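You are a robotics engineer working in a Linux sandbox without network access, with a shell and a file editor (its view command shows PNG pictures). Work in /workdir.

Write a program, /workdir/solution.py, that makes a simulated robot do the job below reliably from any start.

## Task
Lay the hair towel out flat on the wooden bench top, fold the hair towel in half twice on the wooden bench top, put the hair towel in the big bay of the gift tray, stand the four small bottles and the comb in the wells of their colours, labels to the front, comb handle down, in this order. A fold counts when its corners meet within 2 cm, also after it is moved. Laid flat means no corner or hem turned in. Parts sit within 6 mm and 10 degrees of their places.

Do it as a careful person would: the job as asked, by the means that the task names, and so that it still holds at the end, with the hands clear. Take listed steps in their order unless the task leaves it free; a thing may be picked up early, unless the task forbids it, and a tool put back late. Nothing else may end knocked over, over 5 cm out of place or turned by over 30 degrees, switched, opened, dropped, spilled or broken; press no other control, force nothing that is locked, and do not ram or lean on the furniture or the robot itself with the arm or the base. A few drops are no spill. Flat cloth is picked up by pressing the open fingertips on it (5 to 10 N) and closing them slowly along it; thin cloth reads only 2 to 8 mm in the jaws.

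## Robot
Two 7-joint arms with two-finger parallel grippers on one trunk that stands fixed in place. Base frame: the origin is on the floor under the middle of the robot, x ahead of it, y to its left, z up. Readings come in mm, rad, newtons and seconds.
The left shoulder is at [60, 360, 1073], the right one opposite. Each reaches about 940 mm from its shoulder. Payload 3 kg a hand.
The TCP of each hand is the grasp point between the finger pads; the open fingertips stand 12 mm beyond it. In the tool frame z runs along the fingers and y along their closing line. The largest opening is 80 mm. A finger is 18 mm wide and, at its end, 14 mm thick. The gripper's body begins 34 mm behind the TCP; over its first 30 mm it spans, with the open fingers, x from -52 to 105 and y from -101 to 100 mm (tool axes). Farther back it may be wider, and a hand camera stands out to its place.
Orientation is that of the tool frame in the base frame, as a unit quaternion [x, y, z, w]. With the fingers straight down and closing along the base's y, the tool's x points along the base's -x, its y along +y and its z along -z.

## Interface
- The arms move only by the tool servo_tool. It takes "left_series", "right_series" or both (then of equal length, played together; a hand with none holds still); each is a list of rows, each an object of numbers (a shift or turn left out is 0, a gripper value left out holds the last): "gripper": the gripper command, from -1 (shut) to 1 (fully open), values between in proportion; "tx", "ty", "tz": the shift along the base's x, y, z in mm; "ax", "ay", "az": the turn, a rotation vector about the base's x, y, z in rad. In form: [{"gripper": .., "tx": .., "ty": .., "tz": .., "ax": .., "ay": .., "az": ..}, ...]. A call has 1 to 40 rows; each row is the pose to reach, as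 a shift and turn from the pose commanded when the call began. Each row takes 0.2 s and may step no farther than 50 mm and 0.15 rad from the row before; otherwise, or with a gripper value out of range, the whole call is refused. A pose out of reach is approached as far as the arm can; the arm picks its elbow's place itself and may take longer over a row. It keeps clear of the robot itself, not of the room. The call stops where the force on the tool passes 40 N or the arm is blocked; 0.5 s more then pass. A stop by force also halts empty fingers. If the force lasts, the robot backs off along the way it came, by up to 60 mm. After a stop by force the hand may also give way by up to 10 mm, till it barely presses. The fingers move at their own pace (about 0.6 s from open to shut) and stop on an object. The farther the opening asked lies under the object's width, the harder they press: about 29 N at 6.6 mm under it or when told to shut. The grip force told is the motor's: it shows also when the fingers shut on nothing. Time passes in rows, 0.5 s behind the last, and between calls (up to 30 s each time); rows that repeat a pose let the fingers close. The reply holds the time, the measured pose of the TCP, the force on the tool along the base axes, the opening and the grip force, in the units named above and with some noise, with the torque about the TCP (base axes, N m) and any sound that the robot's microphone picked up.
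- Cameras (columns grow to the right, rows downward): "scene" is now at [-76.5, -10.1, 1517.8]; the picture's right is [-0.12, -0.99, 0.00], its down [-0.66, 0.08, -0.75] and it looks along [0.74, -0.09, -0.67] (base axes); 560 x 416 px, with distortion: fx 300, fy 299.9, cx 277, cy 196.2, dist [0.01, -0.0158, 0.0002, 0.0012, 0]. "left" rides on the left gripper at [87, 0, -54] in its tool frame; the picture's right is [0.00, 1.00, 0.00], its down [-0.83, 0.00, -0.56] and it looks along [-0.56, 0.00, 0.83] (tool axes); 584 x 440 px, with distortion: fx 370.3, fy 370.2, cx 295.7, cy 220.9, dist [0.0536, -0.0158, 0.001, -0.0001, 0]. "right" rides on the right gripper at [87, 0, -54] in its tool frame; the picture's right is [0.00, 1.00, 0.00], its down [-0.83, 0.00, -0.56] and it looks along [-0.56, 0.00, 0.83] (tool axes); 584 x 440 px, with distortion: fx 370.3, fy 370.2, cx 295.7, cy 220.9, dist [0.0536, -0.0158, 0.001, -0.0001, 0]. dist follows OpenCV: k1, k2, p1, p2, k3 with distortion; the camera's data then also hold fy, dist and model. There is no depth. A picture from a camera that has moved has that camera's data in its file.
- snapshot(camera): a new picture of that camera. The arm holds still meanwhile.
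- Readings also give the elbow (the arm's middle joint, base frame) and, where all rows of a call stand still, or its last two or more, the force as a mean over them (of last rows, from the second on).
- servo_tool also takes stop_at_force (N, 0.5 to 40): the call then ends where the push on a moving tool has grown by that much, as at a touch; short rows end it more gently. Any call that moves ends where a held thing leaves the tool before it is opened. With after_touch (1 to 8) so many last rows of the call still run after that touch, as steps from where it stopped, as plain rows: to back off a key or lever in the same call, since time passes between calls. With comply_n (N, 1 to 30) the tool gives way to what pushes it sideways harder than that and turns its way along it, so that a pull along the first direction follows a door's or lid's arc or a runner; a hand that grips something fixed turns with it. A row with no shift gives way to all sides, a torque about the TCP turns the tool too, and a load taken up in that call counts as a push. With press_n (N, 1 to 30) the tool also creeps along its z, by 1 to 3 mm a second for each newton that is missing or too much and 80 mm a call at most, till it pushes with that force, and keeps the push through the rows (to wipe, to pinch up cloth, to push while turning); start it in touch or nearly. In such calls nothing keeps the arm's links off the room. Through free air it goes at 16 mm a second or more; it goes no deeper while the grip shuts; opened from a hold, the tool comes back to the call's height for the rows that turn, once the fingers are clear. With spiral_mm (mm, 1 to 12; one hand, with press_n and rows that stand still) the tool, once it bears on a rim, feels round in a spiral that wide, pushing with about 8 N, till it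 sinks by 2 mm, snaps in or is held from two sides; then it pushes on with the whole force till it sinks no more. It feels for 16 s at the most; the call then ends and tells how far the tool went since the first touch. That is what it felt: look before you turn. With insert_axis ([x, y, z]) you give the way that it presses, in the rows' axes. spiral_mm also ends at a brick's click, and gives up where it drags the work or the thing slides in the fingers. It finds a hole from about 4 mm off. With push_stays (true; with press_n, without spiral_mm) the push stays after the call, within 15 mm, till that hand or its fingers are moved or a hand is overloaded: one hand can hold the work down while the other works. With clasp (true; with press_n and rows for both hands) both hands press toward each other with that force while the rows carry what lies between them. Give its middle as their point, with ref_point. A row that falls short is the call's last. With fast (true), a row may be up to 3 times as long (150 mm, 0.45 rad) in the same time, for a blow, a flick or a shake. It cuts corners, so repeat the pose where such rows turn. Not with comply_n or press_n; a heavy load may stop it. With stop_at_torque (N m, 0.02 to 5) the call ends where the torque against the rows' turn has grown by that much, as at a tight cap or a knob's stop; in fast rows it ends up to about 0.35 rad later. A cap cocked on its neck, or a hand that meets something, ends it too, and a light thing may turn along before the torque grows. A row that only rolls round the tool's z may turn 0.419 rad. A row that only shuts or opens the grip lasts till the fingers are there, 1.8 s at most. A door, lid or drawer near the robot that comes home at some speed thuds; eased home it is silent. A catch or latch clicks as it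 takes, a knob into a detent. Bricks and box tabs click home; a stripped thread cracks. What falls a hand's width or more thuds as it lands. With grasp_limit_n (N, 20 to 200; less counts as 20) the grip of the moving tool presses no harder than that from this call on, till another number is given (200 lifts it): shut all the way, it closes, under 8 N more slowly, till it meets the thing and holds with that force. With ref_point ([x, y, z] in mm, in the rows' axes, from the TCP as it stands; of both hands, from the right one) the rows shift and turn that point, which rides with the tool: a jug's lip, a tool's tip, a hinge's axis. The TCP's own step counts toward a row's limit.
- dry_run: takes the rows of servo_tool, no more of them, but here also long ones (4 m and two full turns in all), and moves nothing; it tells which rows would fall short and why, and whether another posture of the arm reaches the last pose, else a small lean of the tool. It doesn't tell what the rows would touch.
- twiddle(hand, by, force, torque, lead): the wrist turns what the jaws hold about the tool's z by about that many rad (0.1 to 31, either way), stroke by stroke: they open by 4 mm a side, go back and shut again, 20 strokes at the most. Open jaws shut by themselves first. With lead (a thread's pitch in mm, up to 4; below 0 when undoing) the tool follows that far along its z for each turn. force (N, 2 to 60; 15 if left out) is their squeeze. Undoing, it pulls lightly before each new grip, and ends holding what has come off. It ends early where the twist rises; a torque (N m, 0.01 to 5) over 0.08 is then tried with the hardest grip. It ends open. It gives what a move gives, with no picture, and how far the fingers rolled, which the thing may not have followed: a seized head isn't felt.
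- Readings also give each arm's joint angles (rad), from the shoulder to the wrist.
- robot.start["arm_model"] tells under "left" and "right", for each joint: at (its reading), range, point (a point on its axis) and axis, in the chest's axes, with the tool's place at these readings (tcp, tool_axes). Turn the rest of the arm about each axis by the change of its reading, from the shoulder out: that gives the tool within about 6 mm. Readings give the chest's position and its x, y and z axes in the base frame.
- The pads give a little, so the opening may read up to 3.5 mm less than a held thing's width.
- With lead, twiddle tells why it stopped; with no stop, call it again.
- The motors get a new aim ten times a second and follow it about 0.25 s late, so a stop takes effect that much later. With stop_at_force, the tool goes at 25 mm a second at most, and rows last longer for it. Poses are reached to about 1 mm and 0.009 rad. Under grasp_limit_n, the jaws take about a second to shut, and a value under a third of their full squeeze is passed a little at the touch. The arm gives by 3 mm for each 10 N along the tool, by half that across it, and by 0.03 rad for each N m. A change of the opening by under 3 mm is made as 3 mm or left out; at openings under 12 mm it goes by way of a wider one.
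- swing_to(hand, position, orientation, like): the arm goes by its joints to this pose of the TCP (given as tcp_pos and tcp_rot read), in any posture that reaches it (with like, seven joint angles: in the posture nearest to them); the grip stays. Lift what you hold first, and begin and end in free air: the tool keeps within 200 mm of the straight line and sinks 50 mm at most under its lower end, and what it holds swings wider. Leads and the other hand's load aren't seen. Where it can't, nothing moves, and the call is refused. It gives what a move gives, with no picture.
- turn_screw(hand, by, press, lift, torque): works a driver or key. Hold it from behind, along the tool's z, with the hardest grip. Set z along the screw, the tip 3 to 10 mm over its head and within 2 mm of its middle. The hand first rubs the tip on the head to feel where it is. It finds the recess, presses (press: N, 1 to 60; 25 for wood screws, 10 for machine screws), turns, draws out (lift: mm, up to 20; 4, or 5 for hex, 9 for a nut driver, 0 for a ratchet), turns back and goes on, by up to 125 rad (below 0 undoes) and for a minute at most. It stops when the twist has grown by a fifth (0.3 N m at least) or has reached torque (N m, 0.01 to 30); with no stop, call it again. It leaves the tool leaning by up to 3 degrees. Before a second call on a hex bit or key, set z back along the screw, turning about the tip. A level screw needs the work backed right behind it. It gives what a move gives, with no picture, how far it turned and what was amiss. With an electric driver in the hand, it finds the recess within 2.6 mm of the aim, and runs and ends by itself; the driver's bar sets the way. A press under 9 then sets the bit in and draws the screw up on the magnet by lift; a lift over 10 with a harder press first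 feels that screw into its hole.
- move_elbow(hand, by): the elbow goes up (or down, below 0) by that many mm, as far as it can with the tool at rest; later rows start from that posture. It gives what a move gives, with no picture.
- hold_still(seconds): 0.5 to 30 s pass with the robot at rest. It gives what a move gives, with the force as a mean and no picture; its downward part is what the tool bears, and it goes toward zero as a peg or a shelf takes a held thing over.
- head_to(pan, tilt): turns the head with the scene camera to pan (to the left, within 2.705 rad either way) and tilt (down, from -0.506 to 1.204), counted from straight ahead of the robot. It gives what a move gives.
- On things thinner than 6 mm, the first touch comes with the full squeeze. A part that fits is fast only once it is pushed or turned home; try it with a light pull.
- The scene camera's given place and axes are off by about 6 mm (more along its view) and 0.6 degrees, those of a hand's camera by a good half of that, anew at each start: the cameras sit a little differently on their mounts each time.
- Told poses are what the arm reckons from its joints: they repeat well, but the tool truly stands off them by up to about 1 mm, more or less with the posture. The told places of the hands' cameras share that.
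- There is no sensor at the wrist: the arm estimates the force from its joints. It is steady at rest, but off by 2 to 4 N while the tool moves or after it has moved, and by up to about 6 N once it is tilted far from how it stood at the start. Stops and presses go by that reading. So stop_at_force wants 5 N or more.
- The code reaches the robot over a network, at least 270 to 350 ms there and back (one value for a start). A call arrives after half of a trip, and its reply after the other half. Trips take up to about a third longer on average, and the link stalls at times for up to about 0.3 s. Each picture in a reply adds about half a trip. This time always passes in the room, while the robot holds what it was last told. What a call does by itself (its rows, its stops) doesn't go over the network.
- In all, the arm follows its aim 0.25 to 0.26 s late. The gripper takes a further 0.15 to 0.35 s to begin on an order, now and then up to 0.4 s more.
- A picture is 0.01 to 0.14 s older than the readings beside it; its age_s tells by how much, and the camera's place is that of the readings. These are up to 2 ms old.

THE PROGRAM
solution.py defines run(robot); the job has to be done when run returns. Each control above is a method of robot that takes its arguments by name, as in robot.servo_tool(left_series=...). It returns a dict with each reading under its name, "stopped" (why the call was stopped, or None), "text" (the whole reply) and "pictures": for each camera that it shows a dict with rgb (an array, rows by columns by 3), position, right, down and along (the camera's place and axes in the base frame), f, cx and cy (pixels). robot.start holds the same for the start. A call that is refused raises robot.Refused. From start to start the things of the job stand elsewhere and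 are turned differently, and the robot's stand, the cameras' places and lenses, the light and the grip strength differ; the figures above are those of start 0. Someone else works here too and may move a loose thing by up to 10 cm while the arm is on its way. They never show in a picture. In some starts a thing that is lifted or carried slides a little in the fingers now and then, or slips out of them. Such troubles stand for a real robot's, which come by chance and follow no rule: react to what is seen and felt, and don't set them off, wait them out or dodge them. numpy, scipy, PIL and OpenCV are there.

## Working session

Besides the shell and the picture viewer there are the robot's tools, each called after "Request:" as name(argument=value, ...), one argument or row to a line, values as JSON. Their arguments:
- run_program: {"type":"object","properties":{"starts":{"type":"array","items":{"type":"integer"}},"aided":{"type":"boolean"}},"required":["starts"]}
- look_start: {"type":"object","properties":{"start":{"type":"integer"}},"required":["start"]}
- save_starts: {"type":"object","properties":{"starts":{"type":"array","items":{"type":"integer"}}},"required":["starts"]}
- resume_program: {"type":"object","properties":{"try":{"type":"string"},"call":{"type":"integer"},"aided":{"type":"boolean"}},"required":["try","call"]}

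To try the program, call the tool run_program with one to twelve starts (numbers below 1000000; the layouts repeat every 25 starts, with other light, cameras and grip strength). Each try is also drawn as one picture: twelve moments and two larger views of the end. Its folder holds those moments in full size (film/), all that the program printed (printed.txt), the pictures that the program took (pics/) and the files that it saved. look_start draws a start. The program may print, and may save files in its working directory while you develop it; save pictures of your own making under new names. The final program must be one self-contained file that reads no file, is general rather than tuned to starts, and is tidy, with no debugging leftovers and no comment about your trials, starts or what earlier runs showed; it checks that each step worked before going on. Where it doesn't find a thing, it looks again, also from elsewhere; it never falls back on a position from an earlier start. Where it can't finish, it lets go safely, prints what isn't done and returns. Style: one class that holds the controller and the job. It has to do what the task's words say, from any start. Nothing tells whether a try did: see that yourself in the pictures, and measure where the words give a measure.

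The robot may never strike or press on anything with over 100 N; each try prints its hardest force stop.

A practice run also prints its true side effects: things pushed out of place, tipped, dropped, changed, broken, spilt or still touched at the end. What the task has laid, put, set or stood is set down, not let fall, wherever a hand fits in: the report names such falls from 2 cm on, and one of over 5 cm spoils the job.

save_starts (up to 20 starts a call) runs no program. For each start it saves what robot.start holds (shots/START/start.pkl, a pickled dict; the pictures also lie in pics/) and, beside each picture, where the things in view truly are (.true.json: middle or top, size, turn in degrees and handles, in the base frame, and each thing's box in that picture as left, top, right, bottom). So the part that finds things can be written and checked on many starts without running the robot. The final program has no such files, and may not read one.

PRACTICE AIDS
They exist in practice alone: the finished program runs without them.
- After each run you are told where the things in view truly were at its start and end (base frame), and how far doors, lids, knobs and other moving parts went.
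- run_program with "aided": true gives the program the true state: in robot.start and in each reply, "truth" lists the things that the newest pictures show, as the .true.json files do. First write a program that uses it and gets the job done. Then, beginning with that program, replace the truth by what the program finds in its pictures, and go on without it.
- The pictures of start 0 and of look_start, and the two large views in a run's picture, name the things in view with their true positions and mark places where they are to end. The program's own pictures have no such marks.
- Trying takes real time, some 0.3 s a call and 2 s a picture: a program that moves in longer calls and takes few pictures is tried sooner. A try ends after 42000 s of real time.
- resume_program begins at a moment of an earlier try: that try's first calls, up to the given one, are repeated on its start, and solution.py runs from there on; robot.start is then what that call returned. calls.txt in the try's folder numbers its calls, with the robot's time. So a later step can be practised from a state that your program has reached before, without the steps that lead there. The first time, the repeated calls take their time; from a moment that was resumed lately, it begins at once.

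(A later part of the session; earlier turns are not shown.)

Request:
run_program(
  starts=[307,322,112,108,119,120,303,304,311,317,321,122],
  aided=true,
)

```text
start 307: the program ran to its end; ended at 317 s after 144 calls; force stops 0; side effects: none; picture: runs/043_start307/film.png
truly, at the start (base frame, mm): hair towel middle [720.0, 80.0, 810.0], its own corners [[822.0, 130.0, 783.0], [700.0, 52.0, 783.0], [613.0, 145.0, 783.0], [844.0, 68.0, 787.0]], 19% lying open; wooden bench top top [770.0, -150.0, 780.0], turned -90.0 degrees; big bay of the gift tray top [667.0, -240.0, 784.0], turned -90.0 degrees; mini shampoo middle [641.0, -613.0, 798.0], turned 2.0 degrees; mini conditioner middle [624.0, -493.0, 841.0], turned -105.0 degrees; hair oil middle [734.0, -442.0, 821.0], turned -175.0 degrees; hair serum middle [564.0, -512.0, 833.0], turned -90.0 degrees; comb middle [564.0, -456.0, 855.0], turned -90.0 degrees; kit board middle [596.0, -452.0, 795.0], turned -90.0 degrees
truly, at the end (base frame, mm): hair towel middle [720.0, 80.0, 810.0], its own corners [[822.0, 130.0, 783.0], [700.0, 52.0, 783.0], [613.0, 145.0, 783.0], [844.0, 68.0, 787.0]], 19% lying open; wooden bench top top [770.0, -150.0, 780.0], turned -90.0 degrees; big bay of the gift tray top [668.0, -240.0, 784.0], turned -90.0 degrees; mini shampoo middle [637.0, -591.0, 798.0], turned 180.0 degrees; mini conditioner middle [834.0, -214.0, 837.0], turned -91.0 degrees; hair oil middle [834.0, -257.0, 825.0], turned -178.0 degrees; hair serum middle [834.0, -292.0, 829.0], turned 179.0 degrees; comb middle [837.0, -327.0, 851.0], turned 0.0 degrees; kit board middle [596.0, -452.0, 795.0], turned -90.0 degrees
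truly, parts that move: flip lid turns from 0 (shut) to 165 (open) degrees: 0 at the start, 0 to 0 on the way, 0 at the end; flip lid turns from 0 (shut) to 165 (open) degrees: 0 at the start, 0 to 0 on the way, 0 at the end; top drawer unit drawer slides from 0 (shut) to 455 (open) mm: 0 at the start, 0 to 0 on the way, 0 at the end; flip lid turns from 0 (shut) to 165 (open) degrees: 0 at the start, 0 to 0 on the way, 0 at the end; flip lid turns from 0 (shut) to 165 (open) degrees: 0 at the start, 0 to 0 on the way, 0 at the end; flip lid turns from 0 (shut) to 165 (open) degrees: 0 at the start, 0 to 0 on the way, 0 at the end

start 322: the program ran to its end; ended at 360 s after 176 calls; force stops 0; side effects: none; picture: runs/043_start322/film.png
truly, at the start (base frame, mm): hair towel middle [653.0, 25.0, 808.0], its own corners [[765.0, 58.0, 783.0], [631.0, 9.0, 785.0], [557.0, 118.0, 784.0], [688.0, -64.0, 783.0]], 21% lying open; wooden bench top top [770.0, -250.0, 780.0], turned -90.0 degrees; big bay of the gift tray top [667.0, -340.0, 784.0], turned -90.0 degrees; mini shampoo middle [747.0, -607.0, 833.0], turned -76.0 degrees; mini conditioner middle [628.0, -595.0, 841.0], turned -105.0 degrees; hair oil middle [651.0, -688.0, 794.0], turned 180.0 degrees; hair serum middle [568.0, -615.0, 833.0], turned -90.0 degrees; comb middle [568.0, -559.0, 855.0], turned -90.0 degrees; kit board middle [600.0, -555.0, 795.0], turned -90.0 degrees; gift tray middle [705.0, -340.0, 798.0], turned -90.0 degrees
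truly, at the end (base frame, mm): hair towel middle [653.0, 25.0, 808.0], its own corners [[765.0, 58.0, 783.0], [631.0, 9.0, 785.0], [557.0, 118.0, 784.0], [688.0, -64.0, 783.0]], 21% lying open; wooden bench top top [770.0, -250.0, 780.0], turned -90.0 degrees; big bay of the gift tray top [668.0, -340.0, 784.0], turned -90.0 degrees; mini shampoo middle [834.0, -263.0, 837.0], turned -92.0 degrees; mini conditioner middle [835.0, -313.0, 837.0], turned -90.0 degrees; hair oil middle [834.0, -356.0, 825.0], turned 2.0 degrees; hair serum middle [833.0, -392.0, 829.0], turned 2.0 degrees; comb middle [837.0, -425.0, 852.0], turned 0.0 degrees; kit board middle [600.0, -555.0, 795.0], turned -89.0 degrees
truly, parts that move: top drawer unit drawer slides from 0 (shut) to 455 (open) mm: 0 at the start, 0 to 0 on the way, 0 at the end; flip lid turns from 0 (shut) to 165 (open) degrees: 0 at the start, 0 to 0 on the way, 0 at the end; flip lid turns from 0 (shut) to 165 (open) degrees: 0 at the start, 0 to 0 on the way, 0 at the end; flip lid turns from 0 (shut) to 165 (open) degrees: 0 at the start, 0 to 0 on the way, 0 at the end; flip lid turns from 0 (shut) to 165 (open) degrees: 0 at the start, 0 to 0 on the way, 0 at the end; flip lid turns from 0 (shut) to 165 (open) degrees: 0 at the start, 0 to 0 on the way, 0 at the end; flip lid turns from 0 (shut) to 165 (open) degrees: -0 at the start, -0 to -0 on the way, -0 at the end

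start 112: the program ran to its end; ended at 350 s after 162 calls; force stops 0; side effects: none; picture: runs/043_start112/film.png
truly, at the start (base frame, mm): hair towel middle [694.0, 206.0, 809.0], its own corners [[791.0, 265.0, 783.0], [675.0, 179.0, 783.0], [582.0, 262.0, 783.0], [820.0, 198.0, 790.0]], 19% lying open; wooden bench top top [770.0, -50.0, 780.0], turned -90.0 degrees; big bay of the gift tray top [667.0, -140.0, 784.0], turned -90.0 degrees; mini shampoo middle [721.0, -359.0, 833.0], turned -141.0 degrees; mini conditioner middle [628.0, -395.0, 841.0], turned -105.0 degrees; hair oil middle [616.0, -285.0, 829.0], turned 165.0 degrees; hair serum middle [568.0, -415.0, 833.0], turned -90.0 degrees; comb middle [568.0, -359.0, 855.0], turned -90.0 degrees; kit board middle [600.0, -355.0, 795.0], turned -90.0 degrees; gift tray middle [705.0, -140.0, 798.0], turned -90.0 degrees; lab beaker middle [995.0, 325.0, 827.0], turned -180.0 degrees
truly, at the end (base frame, mm): hair towel middle [694.0, 206.0, 809.0], its own corners [[791.0, 265.0, 783.0], [675.0, 179.0, 783.0], [582.0, 262.0, 783.0], [820.0, 198.0, 790.0]], 19% lying open; wooden bench top top [770.0, -50.0, 780.0], turned -90.0 degrees; big bay of the gift tray top [667.0, -137.0, 784.0], turned -90.0 degrees; mini shampoo middle [832.0, -61.0, 837.0], turned -88.0 degrees; mini conditioner middle [833.0, -109.0, 837.0], turned -90.0 degrees; hair oil middle [833.0, -154.0, 825.0], turned -179.0 degrees; hair serum middle [833.0, -189.0, 829.0], turned -178.0 degrees; comb middle [848.0, -221.0, 852.0], turned 0.0 degrees; kit board middle [600.0, -355.0, 795.0], turned -90.0 degrees
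truly, parts that move: flip lid turns from 0 (shut) to 165 (open) degrees: 0 at the start, 0 to 0 on the way, 0 at the end; flip lid turns from 0 (shut) to 165 (open) degrees: 0 at the start, 0 to 0 on the way, 0 at the end; flip lid turns from 0 (shut) to 165 (open) degrees: 0 at the start, 0 to 0 on the way, 0 at the end; flip lid turns from 0 (shut) to 165 (open) degrees: 0 at the start, 0 to 0 on the way, 0 at the end; flip lid turns from 0 (shut) to 165 (open) degrees: 0 at the start, 0 to 0 on the way, 0 at the end; flip lid turns from 0 (shut) to 165 (open) degrees: -0 at the start, -0 to -0 on the way, -0 at the end

start 108: the program ran to its end; ended at 346 s after 157 calls; force stops 0; side effects: none; picture: runs/043_start108/film.png
truly, at the start (base frame, mm): hair towel middle [724.0, 82.0, 808.0], its own corners [[823.0, 142.0, 783.0], [706.0, 57.0, 783.0], [607.0, 134.0, 783.0], [854.0, 64.0, 792.0]], 20% lying open; wooden bench top top [770.0, -150.0, 780.0], turned -90.0 degrees; big bay of the gift tray top [667.0, -240.0, 784.0], turned -90.0 degrees; mini shampoo middle [715.0, -447.0, 833.0], turned 54.0 degrees; mini conditioner middle [628.0, -495.0, 841.0], turned -105.0 degrees; hair oil middle [589.0, -618.0, 821.0], turned 5.0 degrees; hair serum middle [568.0, -515.0, 833.0], turned -90.0 degrees; comb middle [568.0, -459.0, 855.0], turned -90.0 degrees
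truly, at the end (base frame, mm): hair towel middle [724.0, 82.0, 808.0], its own corners [[823.0, 142.0, 783.0], [706.0, 57.0, 783.0], [607.0, 134.0, 783.0], [854.0, 64.0, 792.0]], 20% lying open; wooden bench top top [770.0, -150.0, 780.0], turned -90.0 degrees; big bay of the gift tray top [667.0, -240.0, 784.0], turned -90.0 degrees; mini shampoo middle [833.0, -163.0, 837.0], turned -89.0 degrees; mini conditioner middle [833.0, -213.0, 837.0], turned -91.0 degrees; hair oil middle [833.0, -257.0, 825.0], turned -12.0 degrees; hair serum middle [833.0, -291.0, 829.0], turned 180.0 degrees; comb middle [836.0, -326.0, 852.0], turned 0.0 degrees; kit board middle [601.0, -455.0, 795.0], turned -90.0 degrees
truly, parts that move: flip lid turns from 0 (shut) to 165 (open) degrees: 0 at the start, 0 to 0 on the way, 0 at the end; flip lid turns from 0 (shut) to 165 (open) degrees: 0 at the start, 0 to 0 on the way, 0 at the end; flip lid turns from 0 (shut) to 165 (open) degrees: 0 at the start, 0 to 0 on the way, 0 at the end; flip lid turns from 0 (shut) to 165 (open) degrees: 0 at the start, 0 to 0 on the way, 0 at the end

start 119: the program ran to its end; ended at 281 s after 135 calls; force stops 0; side effects: none; picture: runs/043_start119/film.png
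truly, at the start (base frame, mm): hair towel middle [672.0, 197.0, 809.0], its own corners [[775.0, 249.0, 783.0], [652.0, 169.0, 783.0], [564.0, 262.0, 783.0], [799.0, 178.0, 786.0]], 19% lying open; wooden bench top top [770.0, -100.0, 780.0], turned -90.0 degrees; big bay of the gift tray top [667.0, -190.0, 784.0], turned -90.0 degrees; mini shampoo middle [731.0, -464.0, 833.0], turned -166.0 degrees; mini conditioner middle [625.0, -438.0, 841.0], turned -103.0 degrees; hair oil middle [743.0, -385.0, 821.0], turned -7.0 degrees; hair serum middle [565.0, -460.0, 833.0], turned -88.0 degrees; comb middle [564.0, -403.0, 855.0], turned -88.0 degrees; kit board middle [596.0, -399.0, 795.0], turned -88.0 degrees; gift tray middle [705.0, -190.0, 798.0], turned -90.0 degrees
truly, at the end (base frame, mm): hair towel middle [672.0, 197.0, 809.0], its own corners [[775.0, 249.0, 783.0], [652.0, 169.0, 783.0], [564.0, 262.0, 783.0], [799.0, 178.0, 786.0]], 19% lying open; wooden bench top top [770.0, -100.0, 780.0], turned -90.0 degrees; big bay of the gift tray top [667.0, -190.0, 784.0], turned -90.0 degrees; mini shampoo middle [833.0, -114.0, 837.0], turned -88.0 degrees; mini conditioner middle [833.0, -163.0, 837.0], turned -90.0 degrees; hair oil middle [833.0, -207.0, 825.0], turned -179.0 degrees; hair serum middle [833.0, -241.0, 829.0], turned 178.0 degrees; comb middle [836.0, -276.0, 852.0], turned 0.0 degrees; kit board middle [596.0, -399.0, 795.0], turned -88.0 degrees
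truly, parts that move: flip lid turns from 0 (shut) to 165 (open) degrees: 0 at the start, 0 to 0 on the way, 0 at the end; flip lid turns from 0 (shut) to 165 (open) degrees: 0 at the start, 0 to 0 on the way, 0 at the end; flip lid turns from 0 (shut) to 165 (open) degrees: 0 at the start, 0 to 0 on the way, 0 at the end; flip lid turns from 0 (shut) to 165 (open) degrees: 0 at the start, 0 to 0 on the way, 0 at the end; flip lid turns from 0 (shut) to 165 (open) degrees: 0 at the start, 0 to 0 on the way, 0 at the end; flip lid turns from 0 (shut) to 165 (open) degrees: 0 at the start, 0 to 0 on the way, 0 at the end

start 120: the program ran to its end; ended at 415 s after 196 calls; force stops 0; side effects: none; picture: runs/043_start120/film.png
truly, at the start (base frame, mm): hair towel middle [653.0, 89.0, 809.0], its own corners [[763.0, 129.0, 783.0], [631.0, 70.0, 785.0], [559.0, 177.0, 783.0], [672.0, 5.0, 783.0]], 21% lying open; wooden bench top top [770.0, -150.0, 780.0], turned -90.0 degrees; big bay of the gift tray top [667.0, -240.0, 784.0], turned -90.0 degrees; mini shampoo middle [646.0, -390.0, 841.0], turned -140.0 degrees; mini conditioner middle [628.0, -495.0, 841.0], turned -105.0 degrees; hair oil middle [587.0, -391.0, 829.0], turned 60.0 degrees; hair serum middle [568.0, -515.0, 833.0], turned -90.0 degrees; comb middle [568.0, -459.0, 855.0], turned -90.0 degrees; kit board middle [600.0, -455.0, 795.0], turned -90.0 degrees; gift tray middle [705.0, -240.0, 798.0], turned -90.0 degrees
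truly, at the end (base frame, mm): hair towel middle [653.0, 89.0, 809.0], its own corners [[763.0, 129.0, 783.0], [631.0, 70.0, 785.0], [559.0, 177.0, 783.0], [672.0, 5.0, 783.0]], 21% lying open; wooden bench top top [770.0, -150.0, 780.0], turned -90.0 degrees; big bay of the gift tray top [666.0, -240.0, 784.0], turned -90.0 degrees; mini shampoo middle [832.0, -165.0, 837.0], turned -90.0 degrees; mini conditioner middle [833.0, -214.0, 837.0], turned -91.0 degrees; hair oil middle [832.0, -258.0, 825.0], turned 179.0 degrees; hair serum middle [832.0, -292.0, 829.0], turned 179.0 degrees; comb middle [835.0, -327.0, 851.0], turned 0.0 degrees; kit board middle [600.0, -455.0, 795.0], turned -90.0 degrees
truly, parts that move: flip lid turns from 0 (shut) to 165 (open) degrees: 0 at the start, 0 to 0 on the way, 0 at the end; flip lid turns from 0 (shut) to 165 (open) degrees: 0 at the start, 0 to 0 on the way, 0 at the end; flip lid turns from 0 (shut) to 165 (open) degrees: 0 at the start, 0 to 0 on the way, 0 at the end; flip lid turns from 0 (shut) to 165 (open) degrees: 0 at the start, 0 to 0 on the way, 0 at the end

start 303: the program ran to its end; ended at 346 s after 156 calls; force stops 0; side effects: none; picture: runs/043_start303/film.png
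truly, at the start (base frame, mm): hair towel middle [704.0, 199.0, 810.0], its own corners [[798.0, 265.0, 783.0], [688.0, 172.0, 784.0], [593.0, 249.0, 783.0], [826.0, 199.0, 788.0]], 19% lying open; wooden bench top top [770.0, -50.0, 780.0], turned -90.0 degrees; big bay of the gift tray top [667.0, -140.0, 784.0], turned -90.0 degrees; mini shampoo middle [726.0, -377.0, 833.0], turned 123.0 degrees; mini conditioner middle [628.0, -395.0, 841.0], turned -105.0 degrees; hair oil middle [562.0, -492.0, 821.0], turned -17.0 degrees; hair serum middle [568.0, -415.0, 833.0], turned -90.0 degrees; comb middle [568.0, -359.0, 855.0], turned -90.0 degrees
truly, at the end (base frame, mm): hair towel middle [704.0, 199.0, 810.0], its own corners [[798.0, 265.0, 783.0], [688.0, 172.0, 784.0], [593.0, 249.0, 783.0], [826.0, 199.0, 788.0]], 19% lying open; wooden bench top top [770.0, -50.0, 780.0], turned -90.0 degrees; big bay of the gift tray top [669.0, -139.0, 784.0], turned -90.0 degrees; mini shampoo middle [835.0, -63.0, 837.0], turned -91.0 degrees; mini conditioner middle [835.0, -112.0, 837.0], turned -93.0 degrees; hair oil middle [835.0, -156.0, 825.0], turned 0.0 degrees; hair serum middle [834.0, -191.0, 829.0], turned -178.0 degrees; comb middle [832.0, -226.0, 852.0], turned 180.0 degrees; kit board middle [600.0, -355.0, 795.0], turned -90.0 degrees
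truly, parts that move: flip lid turns from 0 (shut) to 165 (open) degrees: 0 at the start, 0 to 0 on the way, 0 at the end; flip lid turns from 0 (shut) to 165 (open) degrees: 0 at the start, 0 to 0 on the way, 0 at the end; flip lid turns from 0 (shut) to 165 (open) degrees: 0 at the start, 0 to 0 on the way, 0 at the end; flip lid turns from 0 (shut) to 165 (open) degrees: 0 at the start, 0 to 0 on the way, 0 at the end; flip lid turns from 0 (shut) to 165 (open) degrees: 0 at the start, 0 to 0 on the way, 0 at the end

start 304: the program ran to its end; ended at 586 s after 284 calls; force stops 0; side effects: none; picture: runs/043_start304/film.png
truly, at the start (base frame, mm): hair towel middle [684.0, 84.0, 808.0], its own corners [[792.0, 114.0, 783.0], [657.0, 66.0, 785.0], [587.0, 182.0, 784.0], [809.0, 26.0, 797.0]], 20% lying open; wooden bench top top [770.0, -150.0, 780.0], turned -90.0 degrees; big bay of the gift tray top [667.0, -240.0, 784.0], turned -90.0 degrees; mini shampoo middle [574.0, -399.0, 841.0], turned -165.0 degrees; mini conditioner middle [624.0, -489.0, 841.0], turned -103.0 degrees; hair oil middle [758.0, -491.0, 821.0], turned 128.0 degrees; hair serum middle [564.0, -511.0, 833.0], turned -88.0 degrees; comb middle [563.0, -454.0, 855.0], turned -88.0 degrees; kit board middle [595.0, -450.0, 795.0], turned -88.0 degrees; gift tray middle [705.0, -240.0, 798.0], turned -90.0 degrees; lab beaker middle [995.0, 225.0, 827.0], turned -180.0 degrees
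truly, at the end (base frame, mm): hair towel middle [684.0, 84.0, 808.0], its own corners [[792.0, 114.0, 783.0], [657.0, 66.0, 785.0], [587.0, 182.0, 784.0], [809.0, 26.0, 797.0]], 20% lying open; wooden bench top top [770.0, -150.0, 780.0], turned -90.0 degrees; big bay of the gift tray top [722.0, -172.0, 784.0], turned -116.0 degrees; mini shampoo middle [904.0, -177.0, 837.0], turned -116.0 degrees; mini conditioner middle [883.0, -221.0, 837.0], turned -117.0 degrees; hair oil middle [863.0, -260.0, 825.0], turned -24.0 degrees; hair serum middle [847.0, -292.0, 829.0], turned -24.0 degrees; comb middle [921.0, -302.0, 783.0], turned -29.0 degrees; kit board middle [595.0, -450.0, 795.0], turned -88.0 degrees
truly, parts that move: flip lid turns from 0 (shut) to 165 (open) degrees: 0 at the start, 0 to 0 on the way, 0 at the end; flip lid turns from 0 (shut) to 165 (open) degrees: 0 at the start, 0 to 0 on the way, 0 at the end; flip lid turns from 0 (shut) to 165 (open) degrees: 0 at the start, 0 to 0 on the way, 0 at the end; flip lid turns from 0 (shut) to 165 (open) degrees: 0 at the start, 0 to 0 on the way, 0 at the end; flip lid turns from 0 (shut) to 165 (open) degrees: 0 at the start, 0 to 0 on the way, 0 at the end; flip lid turns from 0 (shut) to 165 (open) degrees: 0 at the start, 0 to 0 on the way, 0 at the end

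start 311: the program ran to its end; ended at 288 s after 135 calls; force stops 0; side effects: none; picture: runs/043_start311/film.png
truly, at the start (base frame, mm): hair towel middle [707.0, 35.0, 810.0], its own corners [[792.0, 109.0, 783.0], [692.0, 6.0, 785.0], [581.0, 74.0, 783.0], [835.0, 66.0, 797.0]], 19% lying open; wooden bench top top [770.0, -250.0, 780.0], turned -90.0 degrees; big bay of the gift tray top [667.0, -340.0, 784.0], turned -90.0 degrees; mini shampoo middle [538.0, -685.0, 833.0], turned 69.0 degrees; mini conditioner middle [628.0, -595.0, 841.0], turned -105.0 degrees; hair oil middle [749.0, -615.0, 821.0], turned 132.0 degrees; hair serum middle [568.0, -615.0, 833.0], turned -90.0 degrees; comb middle [568.0, -559.0, 855.0], turned -90.0 degrees; kit board middle [600.0, -555.0, 795.0], turned -90.0 degrees; gift tray middle [705.0, -340.0, 798.0], turned -90.0 degrees
truly, at the end (base frame, mm): hair towel middle [707.0, 35.0, 810.0], its own corners [[792.0, 109.0, 783.0], [692.0, 6.0, 785.0], [581.0, 74.0, 783.0], [835.0, 66.0, 797.0]], 19% lying open; wooden bench top top [770.0, -250.0, 780.0], turned -90.0 degrees; big bay of the gift tray top [668.0, -339.0, 784.0], turned -90.0 degrees; mini shampoo middle [834.0, -263.0, 837.0], turned -92.0 degrees; mini conditioner middle [834.0, -311.0, 837.0], turned -92.0 degrees; hair oil middle [833.0, -356.0, 825.0], turned -179.0 degrees; hair serum middle [833.0, -391.0, 829.0], turned -178.0 degrees; comb middle [837.0, -426.0, 852.0], turned 0.0 degrees; kit board middle [600.0, -555.0, 795.0], turned -90.0 degrees
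truly, parts that move: flip lid turns from 0 (shut) to 165 (open) degrees: 0 at the start, 0 to 0 on the way, 0 at the end; flip lid turns from 0 (shut) to 165 (open) degrees: 0 at the start, 0 to 0 on the way, 0 at the end; flip lid turns from 0 (shut) to 165 (open) degrees: 0 at the start, 0 to 0 on the way, 0 at the end; flip lid turns from 0 (shut) to 165 (open) degrees: 0 at the start, 0 to 0 on the way, 0 at the end; flip lid turns from 0 (shut) to 165 (open) degrees: 0 at the start, 0 to 0 on the way, 0 at the end

start 317: the program ran to its end; ended at 284 s after 134 calls; force stops 0; side effects: none; picture: runs/043_start317/film.png
truly, at the start (base frame, mm): hair towel middle [742.0, 141.0, 809.0], its own corners [[845.0, 187.0, 783.0], [717.0, 118.0, 785.0], [635.0, 212.0, 784.0], [866.0, 125.0, 784.0]], 19% lying open; wooden bench top top [770.0, -150.0, 780.0], turned -90.0 degrees; big bay of the gift tray top [667.0, -240.0, 784.0], turned -90.0 degrees; mini shampoo middle [731.0, -459.0, 833.0], turned -55.0 degrees; mini conditioner middle [628.0, -495.0, 841.0], turned -105.0 degrees; hair oil middle [651.0, -669.0, 821.0], turned 50.0 degrees; hair serum middle [568.0, -515.0, 833.0], turned -90.0 degrees; comb middle [568.0, -459.0, 855.0], turned -90.0 degrees; lab beaker middle [995.0, 225.0, 827.0], turned 180.0 degrees
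truly, at the end (base frame, mm): hair towel middle [742.0, 141.0, 809.0], its own corners [[845.0, 187.0, 783.0], [717.0, 118.0, 785.0], [635.0, 212.0, 784.0], [866.0, 125.0, 784.0]], 19% lying open; wooden bench top top [770.0, -150.0, 780.0], turned -90.0 degrees; big bay of the gift tray top [667.0, -241.0, 784.0], turned -90.0 degrees; mini shampoo middle [834.0, -166.0, 837.0], turned -91.0 degrees; mini conditioner middle [833.0, -215.0, 837.0], turned -92.0 degrees; hair oil middle [833.0, -259.0, 825.0], turned -179.0 degrees; hair serum middle [833.0, -293.0, 829.0], turned 179.0 degrees; comb middle [836.0, -328.0, 851.0], turned 0.0 degrees; kit board middle [599.0, -455.0, 795.0], turned -90.0 degrees
truly, parts that move: flip lid turns from 0 (shut) to 165 (open) degrees: 0 at the start, 0 to 0 on the way, 0 at the end; flip lid turns from 0 (shut) to 165 (open) degrees: 0 at the start, 0 to 0 on the way, 0 at the end; flip lid turns from 0 (shut) to 165 (open) degrees: 0 at the start, 0 to 0 on the way, 0 at the end; top drawer unit drawer slides from 0 (shut) to 455 (open) mm: 0 at the start, 0 to 0 on the way, 0 at the end

start 321: the program ran to its end; ended at 492 s after 229 calls; force stops 0; side effects: none; picture: runs/043_start321/film.png
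truly, at the start (base frame, mm): hair towel middle [658.0, 132.0, 809.0], its own corners [[762.0, 179.0, 783.0], [632.0, 109.0, 784.0], [552.0, 203.0, 784.0], [780.0, 106.0, 784.0]], 19% lying open; wooden bench top top [770.0, -150.0, 780.0], turned -90.0 degrees; big bay of the gift tray top [667.0, -240.0, 784.0], turned -90.0 degrees; mini shampoo middle [739.0, -452.0, 833.0], turned 20.0 degrees; mini conditioner middle [622.0, -492.0, 841.0], turned -107.0 degrees; hair oil middle [593.0, -609.0, 821.0], turned -153.0 degrees; hair serum middle [561.0, -510.0, 833.0], turned -92.0 degrees; comb middle [563.0, -454.0, 855.0], turned -92.0 degrees; kit board middle [595.0, -452.0, 795.0], turned -92.0 degrees; gift tray middle [705.0, -240.0, 798.0], turned -90.0 degrees
truly, at the end (base frame, mm): hair towel middle [658.0, 132.0, 809.0], its own corners [[762.0, 179.0, 783.0], [632.0, 109.0, 784.0], [552.0, 203.0, 784.0], [780.0, 106.0, 784.0]], 19% lying open; wooden bench top top [770.0, -150.0, 780.0], turned -90.0 degrees; big bay of the gift tray top [667.0, -239.0, 784.0], turned -90.0 degrees; mini shampoo middle [834.0, -164.0, 837.0], turned -87.0 degrees; mini conditioner middle [833.0, -213.0, 837.0], turned -90.0 degrees; hair oil middle [833.0, -257.0, 825.0], turned -178.0 degrees; hair serum middle [833.0, -291.0, 829.0], turned -179.0 degrees; comb middle [566.0, -537.0, 791.0], turned 168.0 degrees; kit board middle [595.0, -451.0, 795.0], turned -92.0 degrees
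truly, parts that move: flip lid turns from 0 (shut) to 165 (open) degrees: 0 at the start, 0 to 0 on the way, 0 at the end; flip lid turns from 0 (shut) to 165 (open) degrees: 0 at the start, 0 to 0 on the way, 0 at the end; flip lid turns from 0 (shut) to 165 (open) degrees: 0 at the start, 0 to 0 on the way, 0 at the end; flip lid turns from 0 (shut) to 165 (open) degrees: 0 at the start, 0 to 0 on the way, 0 at the end; flip lid turns from 0 (shut) to 165 (open) degrees: 0 at the start, 0 to 0 on the way, 0 at the end

start 122: the program ran to its end; ended at 529 s after 245 calls; force stops 0; side effects: none; picture: runs/043_start122/film.png
truly, at the start (base frame, mm): hair towel middle [653.0, 25.0, 808.0], its own corners [[765.0, 58.0, 783.0], [631.0, 9.0, 785.0], [557.0, 118.0, 784.0], [688.0, -64.0, 783.0]], 21% lying open; wooden bench top top [770.0, -250.0, 780.0], turned -90.0 degrees; big bay of the gift tray top [667.0, -340.0, 784.0], turned -90.0 degrees; mini shampoo middle [747.0, -607.0, 833.0], turned -76.0 degrees; mini conditioner middle [628.0, -595.0, 841.0], turned -105.0 degrees; hair oil middle [651.0, -688.0, 794.0], turned 180.0 degrees; hair serum middle [568.0, -615.0, 833.0], turned -90.0 degrees; comb middle [568.0, -559.0, 855.0], turned -90.0 degrees
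truly, at the end (base frame, mm): hair towel middle [653.0, 25.0, 808.0], its own corners [[765.0, 58.0, 783.0], [631.0, 9.0, 785.0], [557.0, 118.0, 784.0], [688.0, -64.0, 783.0]], 21% lying open; wooden bench top top [770.0, -250.0, 780.0], turned -90.0 degrees; big bay of the gift tray top [668.0, -340.0, 784.0], turned -90.0 degrees; mini shampoo middle [834.0, -264.0, 837.0], turned -91.0 degrees; mini conditioner middle [834.0, -314.0, 837.0], turned -91.0 degrees; hair oil middle [833.0, -358.0, 825.0], turned -178.0 degrees; hair serum middle [834.0, -392.0, 829.0], turned 178.0 degrees; comb middle [769.0, -424.0, 813.0], turned 0.0 degrees; kit board middle [599.0, -552.0, 795.0], turned -85.0 degrees
truly, parts that move: top drawer unit drawer slides from 0 (shut) to 455 (open) mm: 0 at the start, 0 to 0 on the way, 0 at the end; flip lid turns from 0 (shut) to 165 (open) degrees: 0 at the start, 0 to 0 on the way, 0 at the end; flip lid turns from 0 (shut) to 165 (open) degrees: 0 at the start, 0 to 0 on the way, 0 at the end; flip lid turns from 0 (shut) to 165 (open) degrees: 0 at the start, 0 to 0 on the way, 0 at the end; flip lid turns from 0 (shut) to 165 (open) degrees: 0 at the start, 0 to 0 on the way, 0 at the end; flip lid turns from 0 (shut) to 165 (open) degrees: 0 at the start, 0 to 0 on the way, 0 at the end
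```

```bash
cd /workdir; echo 307; cut -c1-200 runs/043_start307/log.txt | grep -i 'shamp\|Stand' | head -20; echo 304; cut -c1-220 runs/043_start304/log.txt | tail -n +8 | head -90
```

```text
307
  search shampoo [640.6, -559.7, 795.3] [0.0, -1.0, 0.0] 1.21 0.79
  inspect shampoo [639.8, -560.5, 798.0] [1.4, -57.3, 1.0] 1.37 0.77 0.00 0 | T [641.0, -613.0] z779.0 y2.0 t90
PLAN shampoo 29.33 22.60 [0.0, 0.0, 96.0] [[642.1, -656.5, 799.7] -89.08 [-1.9, 44.0] None] [[833.5, -164.6, 880.0] 89.79 [0.2, 45.0] None]
  hover shampoo [0.2, 0.7, -0.0] 0.69 | T [641.0, -613.0] z779.0 y2.0 t90
Standing the things in their wells: stopped in row 7 (right hand): the held thing left the tool; the commanded pose is now the measured one.
  not kept shampoo [-2.5, -0.1, -4.5] 0.24
  search shampoo [638.2, -536.9, 796.4] [-0.0, -1.0, 0.0] -0.56 0.71
304
  search comb [563.8, -441.5, 788.0] [0.0, 0.0, 1.0] 175.94 0.50
  inspect hair oil [757.8, -492.1, 780.0] [0.0, 0.0, 57.3] -54.00 0.48 9.67 -54.00 | T [758.0, -491.0] z780.0 y128.0 t0
PLAN hair oil 1.30 28 [0.0, 0.0, 55.0] [[757.8, -492.1, 835.0] -69.00 [0.0, 0.0] None] [[833.4, -258.7, 839.0] 164.87 [0.0, 0.0] None]
  hover hair oil [-0.8, -0.3, 0.0] 0.43 | T [758.0, -491.0] z780.0 y128.0 t0
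  shut 27.40 28 22.10 [-0.2, -0.1, -0.9]
  held hair oil [0.0, 0.7, -0.0] [0.3, -0.3, 0.0] 0.30 slid [-0.4, 0.8, 4.0] [4.8, -1.5, -0.2] 0.34 [833.9, -258.7, 820.3] 27.40 | T [835.0, -258.0] z820.0 y2.0 t0
  tray [-0.1, 0.7, 0.0] 0.63 [833.3, -258.0, 784.0]
  down  [0.4, 0.3, -0.1] [-1.80 1.10 -0.40]
#33 t81 transfer  -> None | w 80.1 40.3 | 
  inspect hair oil [836.8, -258.7, 784.0] [-1.7, -0.2, 57.3] 179.86 0.46 8.93 -1.00 | T [835.0, -257.0] z784.0 y2.0 t0
  inspect shampoo [574.3, -400.5, 788.0] [0.0, 0.0, 57.3] 105.33 0.43 0.00 0 | T [574.0, -399.0] z788.0 y-165.0 t0
PLAN shampoo 12.87 37.00 [0.0, 0.0, 78.0] [[574.3, -400.5, 866.0] 105.33 [2.0, -7.2] None] [[833.7, -165.7, 862.0] 179.87 [7.5, -0.0] None]
  hover shampoo [0.7, -0.1, 0.0] 0.53 | T [574.0, -399.0] z788.0 y-165.0 t0
  shut 37.10 37.00 22.70 [-0.3, 0.3, -0.7]
  held shampoo [-0.4, -0.1, 0.0] [0.7, 0.4, -0.0] 0.82 slid [-0.3, -0.1, 0.5] [1.0, 0.4, -0.0] 0.83 [832.9, -166.2, 818.5] 37.10 | T [833.0, -165.0] z819.0 y-90.0 t0
  tray [1.1, 0.3, 0.0] 0.63 [834.8, -165.3, 784.0]
  down  [-0.0, 0.1, -0.1] [-1.30 -0.60 1.70]
#57 t134 transfer  -> None | w 80.1 50.0 | 
  inspect shampoo [835.3, -165.5, 784.0] [-0.5, -0.3, 57.3] -179.55 0.59 0.00 0 | T [835.0, -164.0] z784.0 y-91.0 t0
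  inspect conditioner [623.6, -490.4, 788.0] [0.0, 0.0, 57.3] 167.49 0.73 0.00 0 | T [624.0, -489.0] z788.0 y-103.0 t0
PLAN conditioner 10.50 23.00 [0.0, 0.0, 86.0] [[623.6, -490.4, 874.0] 77.49 [4.9, 22.0] None] [[833.5, -214.7, 870.0] 89.87 [0.1, 22.5] None]
  hover conditioner [0.4, 0.1, 0.0] 0.67 | T [624.0, -489.0] z788.0 y-103.0 t0
  shut 22.80 23.00 21.90 [-0.0, 0.2, -0.2]
  held conditioner [0.9, -1.3, -0.0] [-0.0, 0.2, -0.0] 0.53 slid [0.8, -1.5, -0.6] [0.1, 0.6, -0.0] 0.52 [832.7, -215.0, 819.7] 22.60 | T [833.0, -214.0] z817.0 y-90.0 t0
  tray [1.9, -0.5, 0.0] 0.46 [835.4, -215.1, 784.0]
   #80 stopped stopped in row 13 (right hand): the force on the tool changed by as much as was asked; the commanded pose now 
  down stopped in row 13 (r [-0.2, -0.4, 2.4] [0.20 2.20 -0.70]
#81 t188 transfer  -> None | w 80.1 35.5 | 
  inspect conditioner [836.3, -213.7, 784.0] [-1.0, -0.5, 57.3] -178.79 0.68 0.00 0 | T [835.0, -213.0] z784.0 y-91.0 t0
  inspect serum [564.2, -511.6, 788.0] [0.0, 0.0, 57.3] -88.00 0.54 15.86 -88.00 | T [564.0, -511.0] z788.0 y-88.0 t0
PLAN serum 7.81 18 [0.0, 0.0, 85.0] [[564.2, -511.6, 873.0] -43.00 [0.0, 0.0] None] [[833.4, -293.5, 869.0] 44.87 [0.0, 0.0] None]
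  hover serum [0.1, -0.6, 0.0] 0.51 | T [564.0, -511.0] z788.0 y-88.0 t0
  shut 17.50 18 22.10 [-0.4, -0.2, 0.3]
  held serum [2.0, -0.3, -0.0] [-1.0, -0.1, -0.0] 0.37 slid [3.0, 0.8, 0.3] [-2.0, -1.2, -0.0] 0.39 [832.7, -293.2, 819.2] 17.30 | T [833.0, -293.0] z820.0 y0.0 t0
  tray [1.6, -0.2, 0.0] 0.58 [834.9, -293.6, 784.0]
  down  [-0.4, 0.1, -0.3] [-1.40 2.10 -2.40]
#105 t236 transfer  -> None | w 80.1 30.4 | 
  inspect serum [835.3, -294.4, 784.0] [-1.0, -0.0, 57.3] -0.13 0.51 11.72 -3.00 | T [834.0, -293.0] z784.0 y0.0 t0
  not kept comb [-0.9, -9.4, 0.0] 0.52
  search comb [562.8, -450.9, 788.0] [0.0, 0.0, 1.0] 179.76 0.54
  inspect comb [562.5, -452.1, 788.0] [-0.1, -0.0, 57.3] -176.25 0.71 0.00 0 | T [563.0, -454.0] z788.0 y-88.0 t0
PLAN comb 2.49 6.00 [0.0, -5.0, 112.0] [[562.0, -447.2, 900.0] -86.25 [0.1, 0.0] None] [[828.3, -327.6, 896.0] -0.13 [0.0, 0.0] None]
  hover comb [-0.2, 0.7, 0.0] 0.49 | T [563.0, -454.0] z788.0 y-88.0 t0
  shut 6.00 6.00 37.30 [0.5, 0.1, 0.2]
  held comb [0.4, -0.5, 0.0] [-0.0, 0.0, 0.0] 0.50 slid [0.0, -0.5, 0.8] [-0.0, 0.0, -0.0] 0.50 [833.7, -327.5, 820.5] 6.00 | T [837.0, -326.0] z821.0 y0.0 t1
  tray [0.9, -0.7, 0.0] 0.66 [834.2, -328.3, 784.0]
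  down  [0.0, 0.0, -0.2] [-1.50 2.30 -0.30]
#129 t284 transfer  -> None | w 80.1 19.0 | 
  inspect comb [833.0, -331.1, 784.0] [0.7, 0.3, 57.3] 65.27 0.40 0.00 0 | T [838.0, -326.0] z784.0 y0.0 t1
  not kept comb [4.5, 1.1, -0.1] 0.28
  search comb [816.5, -340.2, 788.0] [0.0, 0.0, 1.0] -36.09 0.48
  inspect comb [821.5, -336.8, 788.0] [-2.4, 1.6, 57.2] 40.62 0.11 0.00 0 | T [838.0, -326.0] z784.0 y0.0 t1
  hunt comb [818.4, -337.6, 788.0] [0.0, 0.0, 1.0] 0.46
  inspect comb [825.2, -334.4, 788.0] [-0.6, 1.2, 57.3] -111.34 0.23 0.00 0 | T [838.0, -326.0] z784.0 y0.0 t1
PLAN comb 2.37 6.00 [0.0, -5.0, 112.0] [[819.4, -330.1, 899.9] -21.33 [0.6, -1.2] None] [[828.3, -327.6, 896.0] -0.13 [0.0, 0.0] None]
  hover comb [1.0, -0.8, 0.0] 0.02 | T [838.0, -326.0] z784.0 y0.0 t1
#152 t326 transfer  -> !! the comb is not where it was | w 80.1 19.7 | 
Standing the things in their wells: the comb is not where it was.
#161 t345 measure_tray [] -> None | w 80.1 80.1 | 
  inspect comb [825.5, -329.0, 784.0] [-0.2, 0.1, 57.3] -19.60 0.26 0.00 0 | T [838.0, -326.0] z784.0 y0.0 t1
PLAN comb 2.23 6.00 [0.0, -5.0, 112.0] [[823.4, -333.4, 896.0] 70.40 [0.2, -0.1] None] [[829.7, -328.1, 896.0] -0.29 [0.0, 0.0] None]
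  hover comb [-0.4, 3.7, -0.0] 0.05 | T [838.0, -326.0] z784.0 y0.0 t1
#171 t365 transfer  -> !! the comb is not where it was | w 80.1 19.7 | 
Standing the things in their wells: the comb is not where it was.
#180 t386 measure_tray [] -> None | w 80.1 80.1 | 
  inspect comb [826.4, -326.6, 784.0] [0.1, 0.0, 57.3] -129.36 0.25 0.00 0 | T [838.0, -326.0] z784.0 y0.0 t1
PLAN comb 6.12 6.00 [0.0, -5.0, 124.0] [[822.7, -323.4, 908.0] 140.64 [-0.1, -0.0] None] [[829.8, -328.1, 908.0] 179.82 [0.0, 0.0] None]
  hover comb [0.7, -0.2, -0.0] 0.02 | T [838.0, -326.0] z784.0 y0.0 t1
#191 t409 transfer  -> !! the comb is not where it was | w 80.1 19.6 | 
Standing the things in their wells: the comb is not where it was.
#200 t431 measure_tray [] -> None | w 80.1 80.1 | 
  not kept comb [4.1, 1.1, -0.0] 0.16
  search comb [815.7, -341.2, 788.0] [0.0, 0.0, 1.0] -35.87 0.49
  inspect comb [815.1, -336.8, 788.0] [-0.3, -0.7, 57.3] -129.55 0.16 0.00 0 | T [838.0, -326.0] z784.0 y0.0 t1
  hunt comb [816.6, -339.6, 788.0] [0.0, 0.0, 1.0] 0.46
  inspect comb [822.1, -336.7, 788.0] [-2.6, 1.5, 57.2] 41.79 0.11 0.00 0 | T [838.0, -326.0] z784.0 y0.0 t1
  hunt comb [837.1, -324.5, 784.0] [0.0, -0.0, 1.0] 0.36
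  inspect comb [836.5, -326.1, 784.0] [2.3, 0.9, 57.2] 63.76 0.39 0.00 0 | T [838.0, -326.0] z784.0 y0.0 t1
PLAN comb 10.37 6.00 [0.0, -5.0, 124.0] [[846.0, -326.4, 907.7] -25.90 [17.9, -10.8] None] [[839.7, -328.1, 908.0] -0.16 [22.5, -0.1] None]
  hover comb [-1.9, 0.6, 0.1] 0.19 | T [838.0, -326.0] z784.0 y0.0 t1
  shut 3.60 6.00 36.70 [-0.3, -0.0, -0.2]
  held comb [-0.4, -0.7, 0.0] [-0.0, -0.1, 0.0] 0.41 slid [10.7, -0.7, -5.8] [-5.3, -0.5, -0.2] 0.45 [834.5, -328.8, 820.6] 3.60 | T [832.0, -328.0] z820.0 y0.0 t1
  tray [1.2, -1.5, 0.0] 0.31 [835.9, -329.6, 784.0]
   #230 stopped stopped in row 5 (right hand): the force on the tool changed by as much as was asked; the commanded pose now l
  down stopped in row 5 (ri [-1.0, 1.1, 24.3] [0.00 1.00 -1.20]
  held comb [-0.6, -0.6, 0.0] [0.0, 0.0, -0.0] 0.41 slid [11.1, -0.3, -11.4] [-5.3, -0.5, -0.2] 0.51 [836.3, -329.5, 819.9] 3.60 | T [834.0, -328.0] z819.0 y1.0 t1
  tray [-0.9, 0.0, 0.0] 0.39 [835.0, -329.6, 784.0]
   #234 stopped stopped in row 6 (right hand): the force on the tool changed by as much as was asked; the commanded pose now l
  down stopped in row 6 (ri [0.3, 0.3, 24.5] [2.00 0.40 -1.10]
  held comb [-1.9, 0.2, 0.0] [-0.0, 0.0, -0.0] 0.42 slid [10.6, 0.2, -7.5] [-5.4, -0.4, -0.2] 0.48 [834.9, -330.5, 819.5] 3.60 | T [833.0, -328.0] z819.0 y0.0 t1
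```

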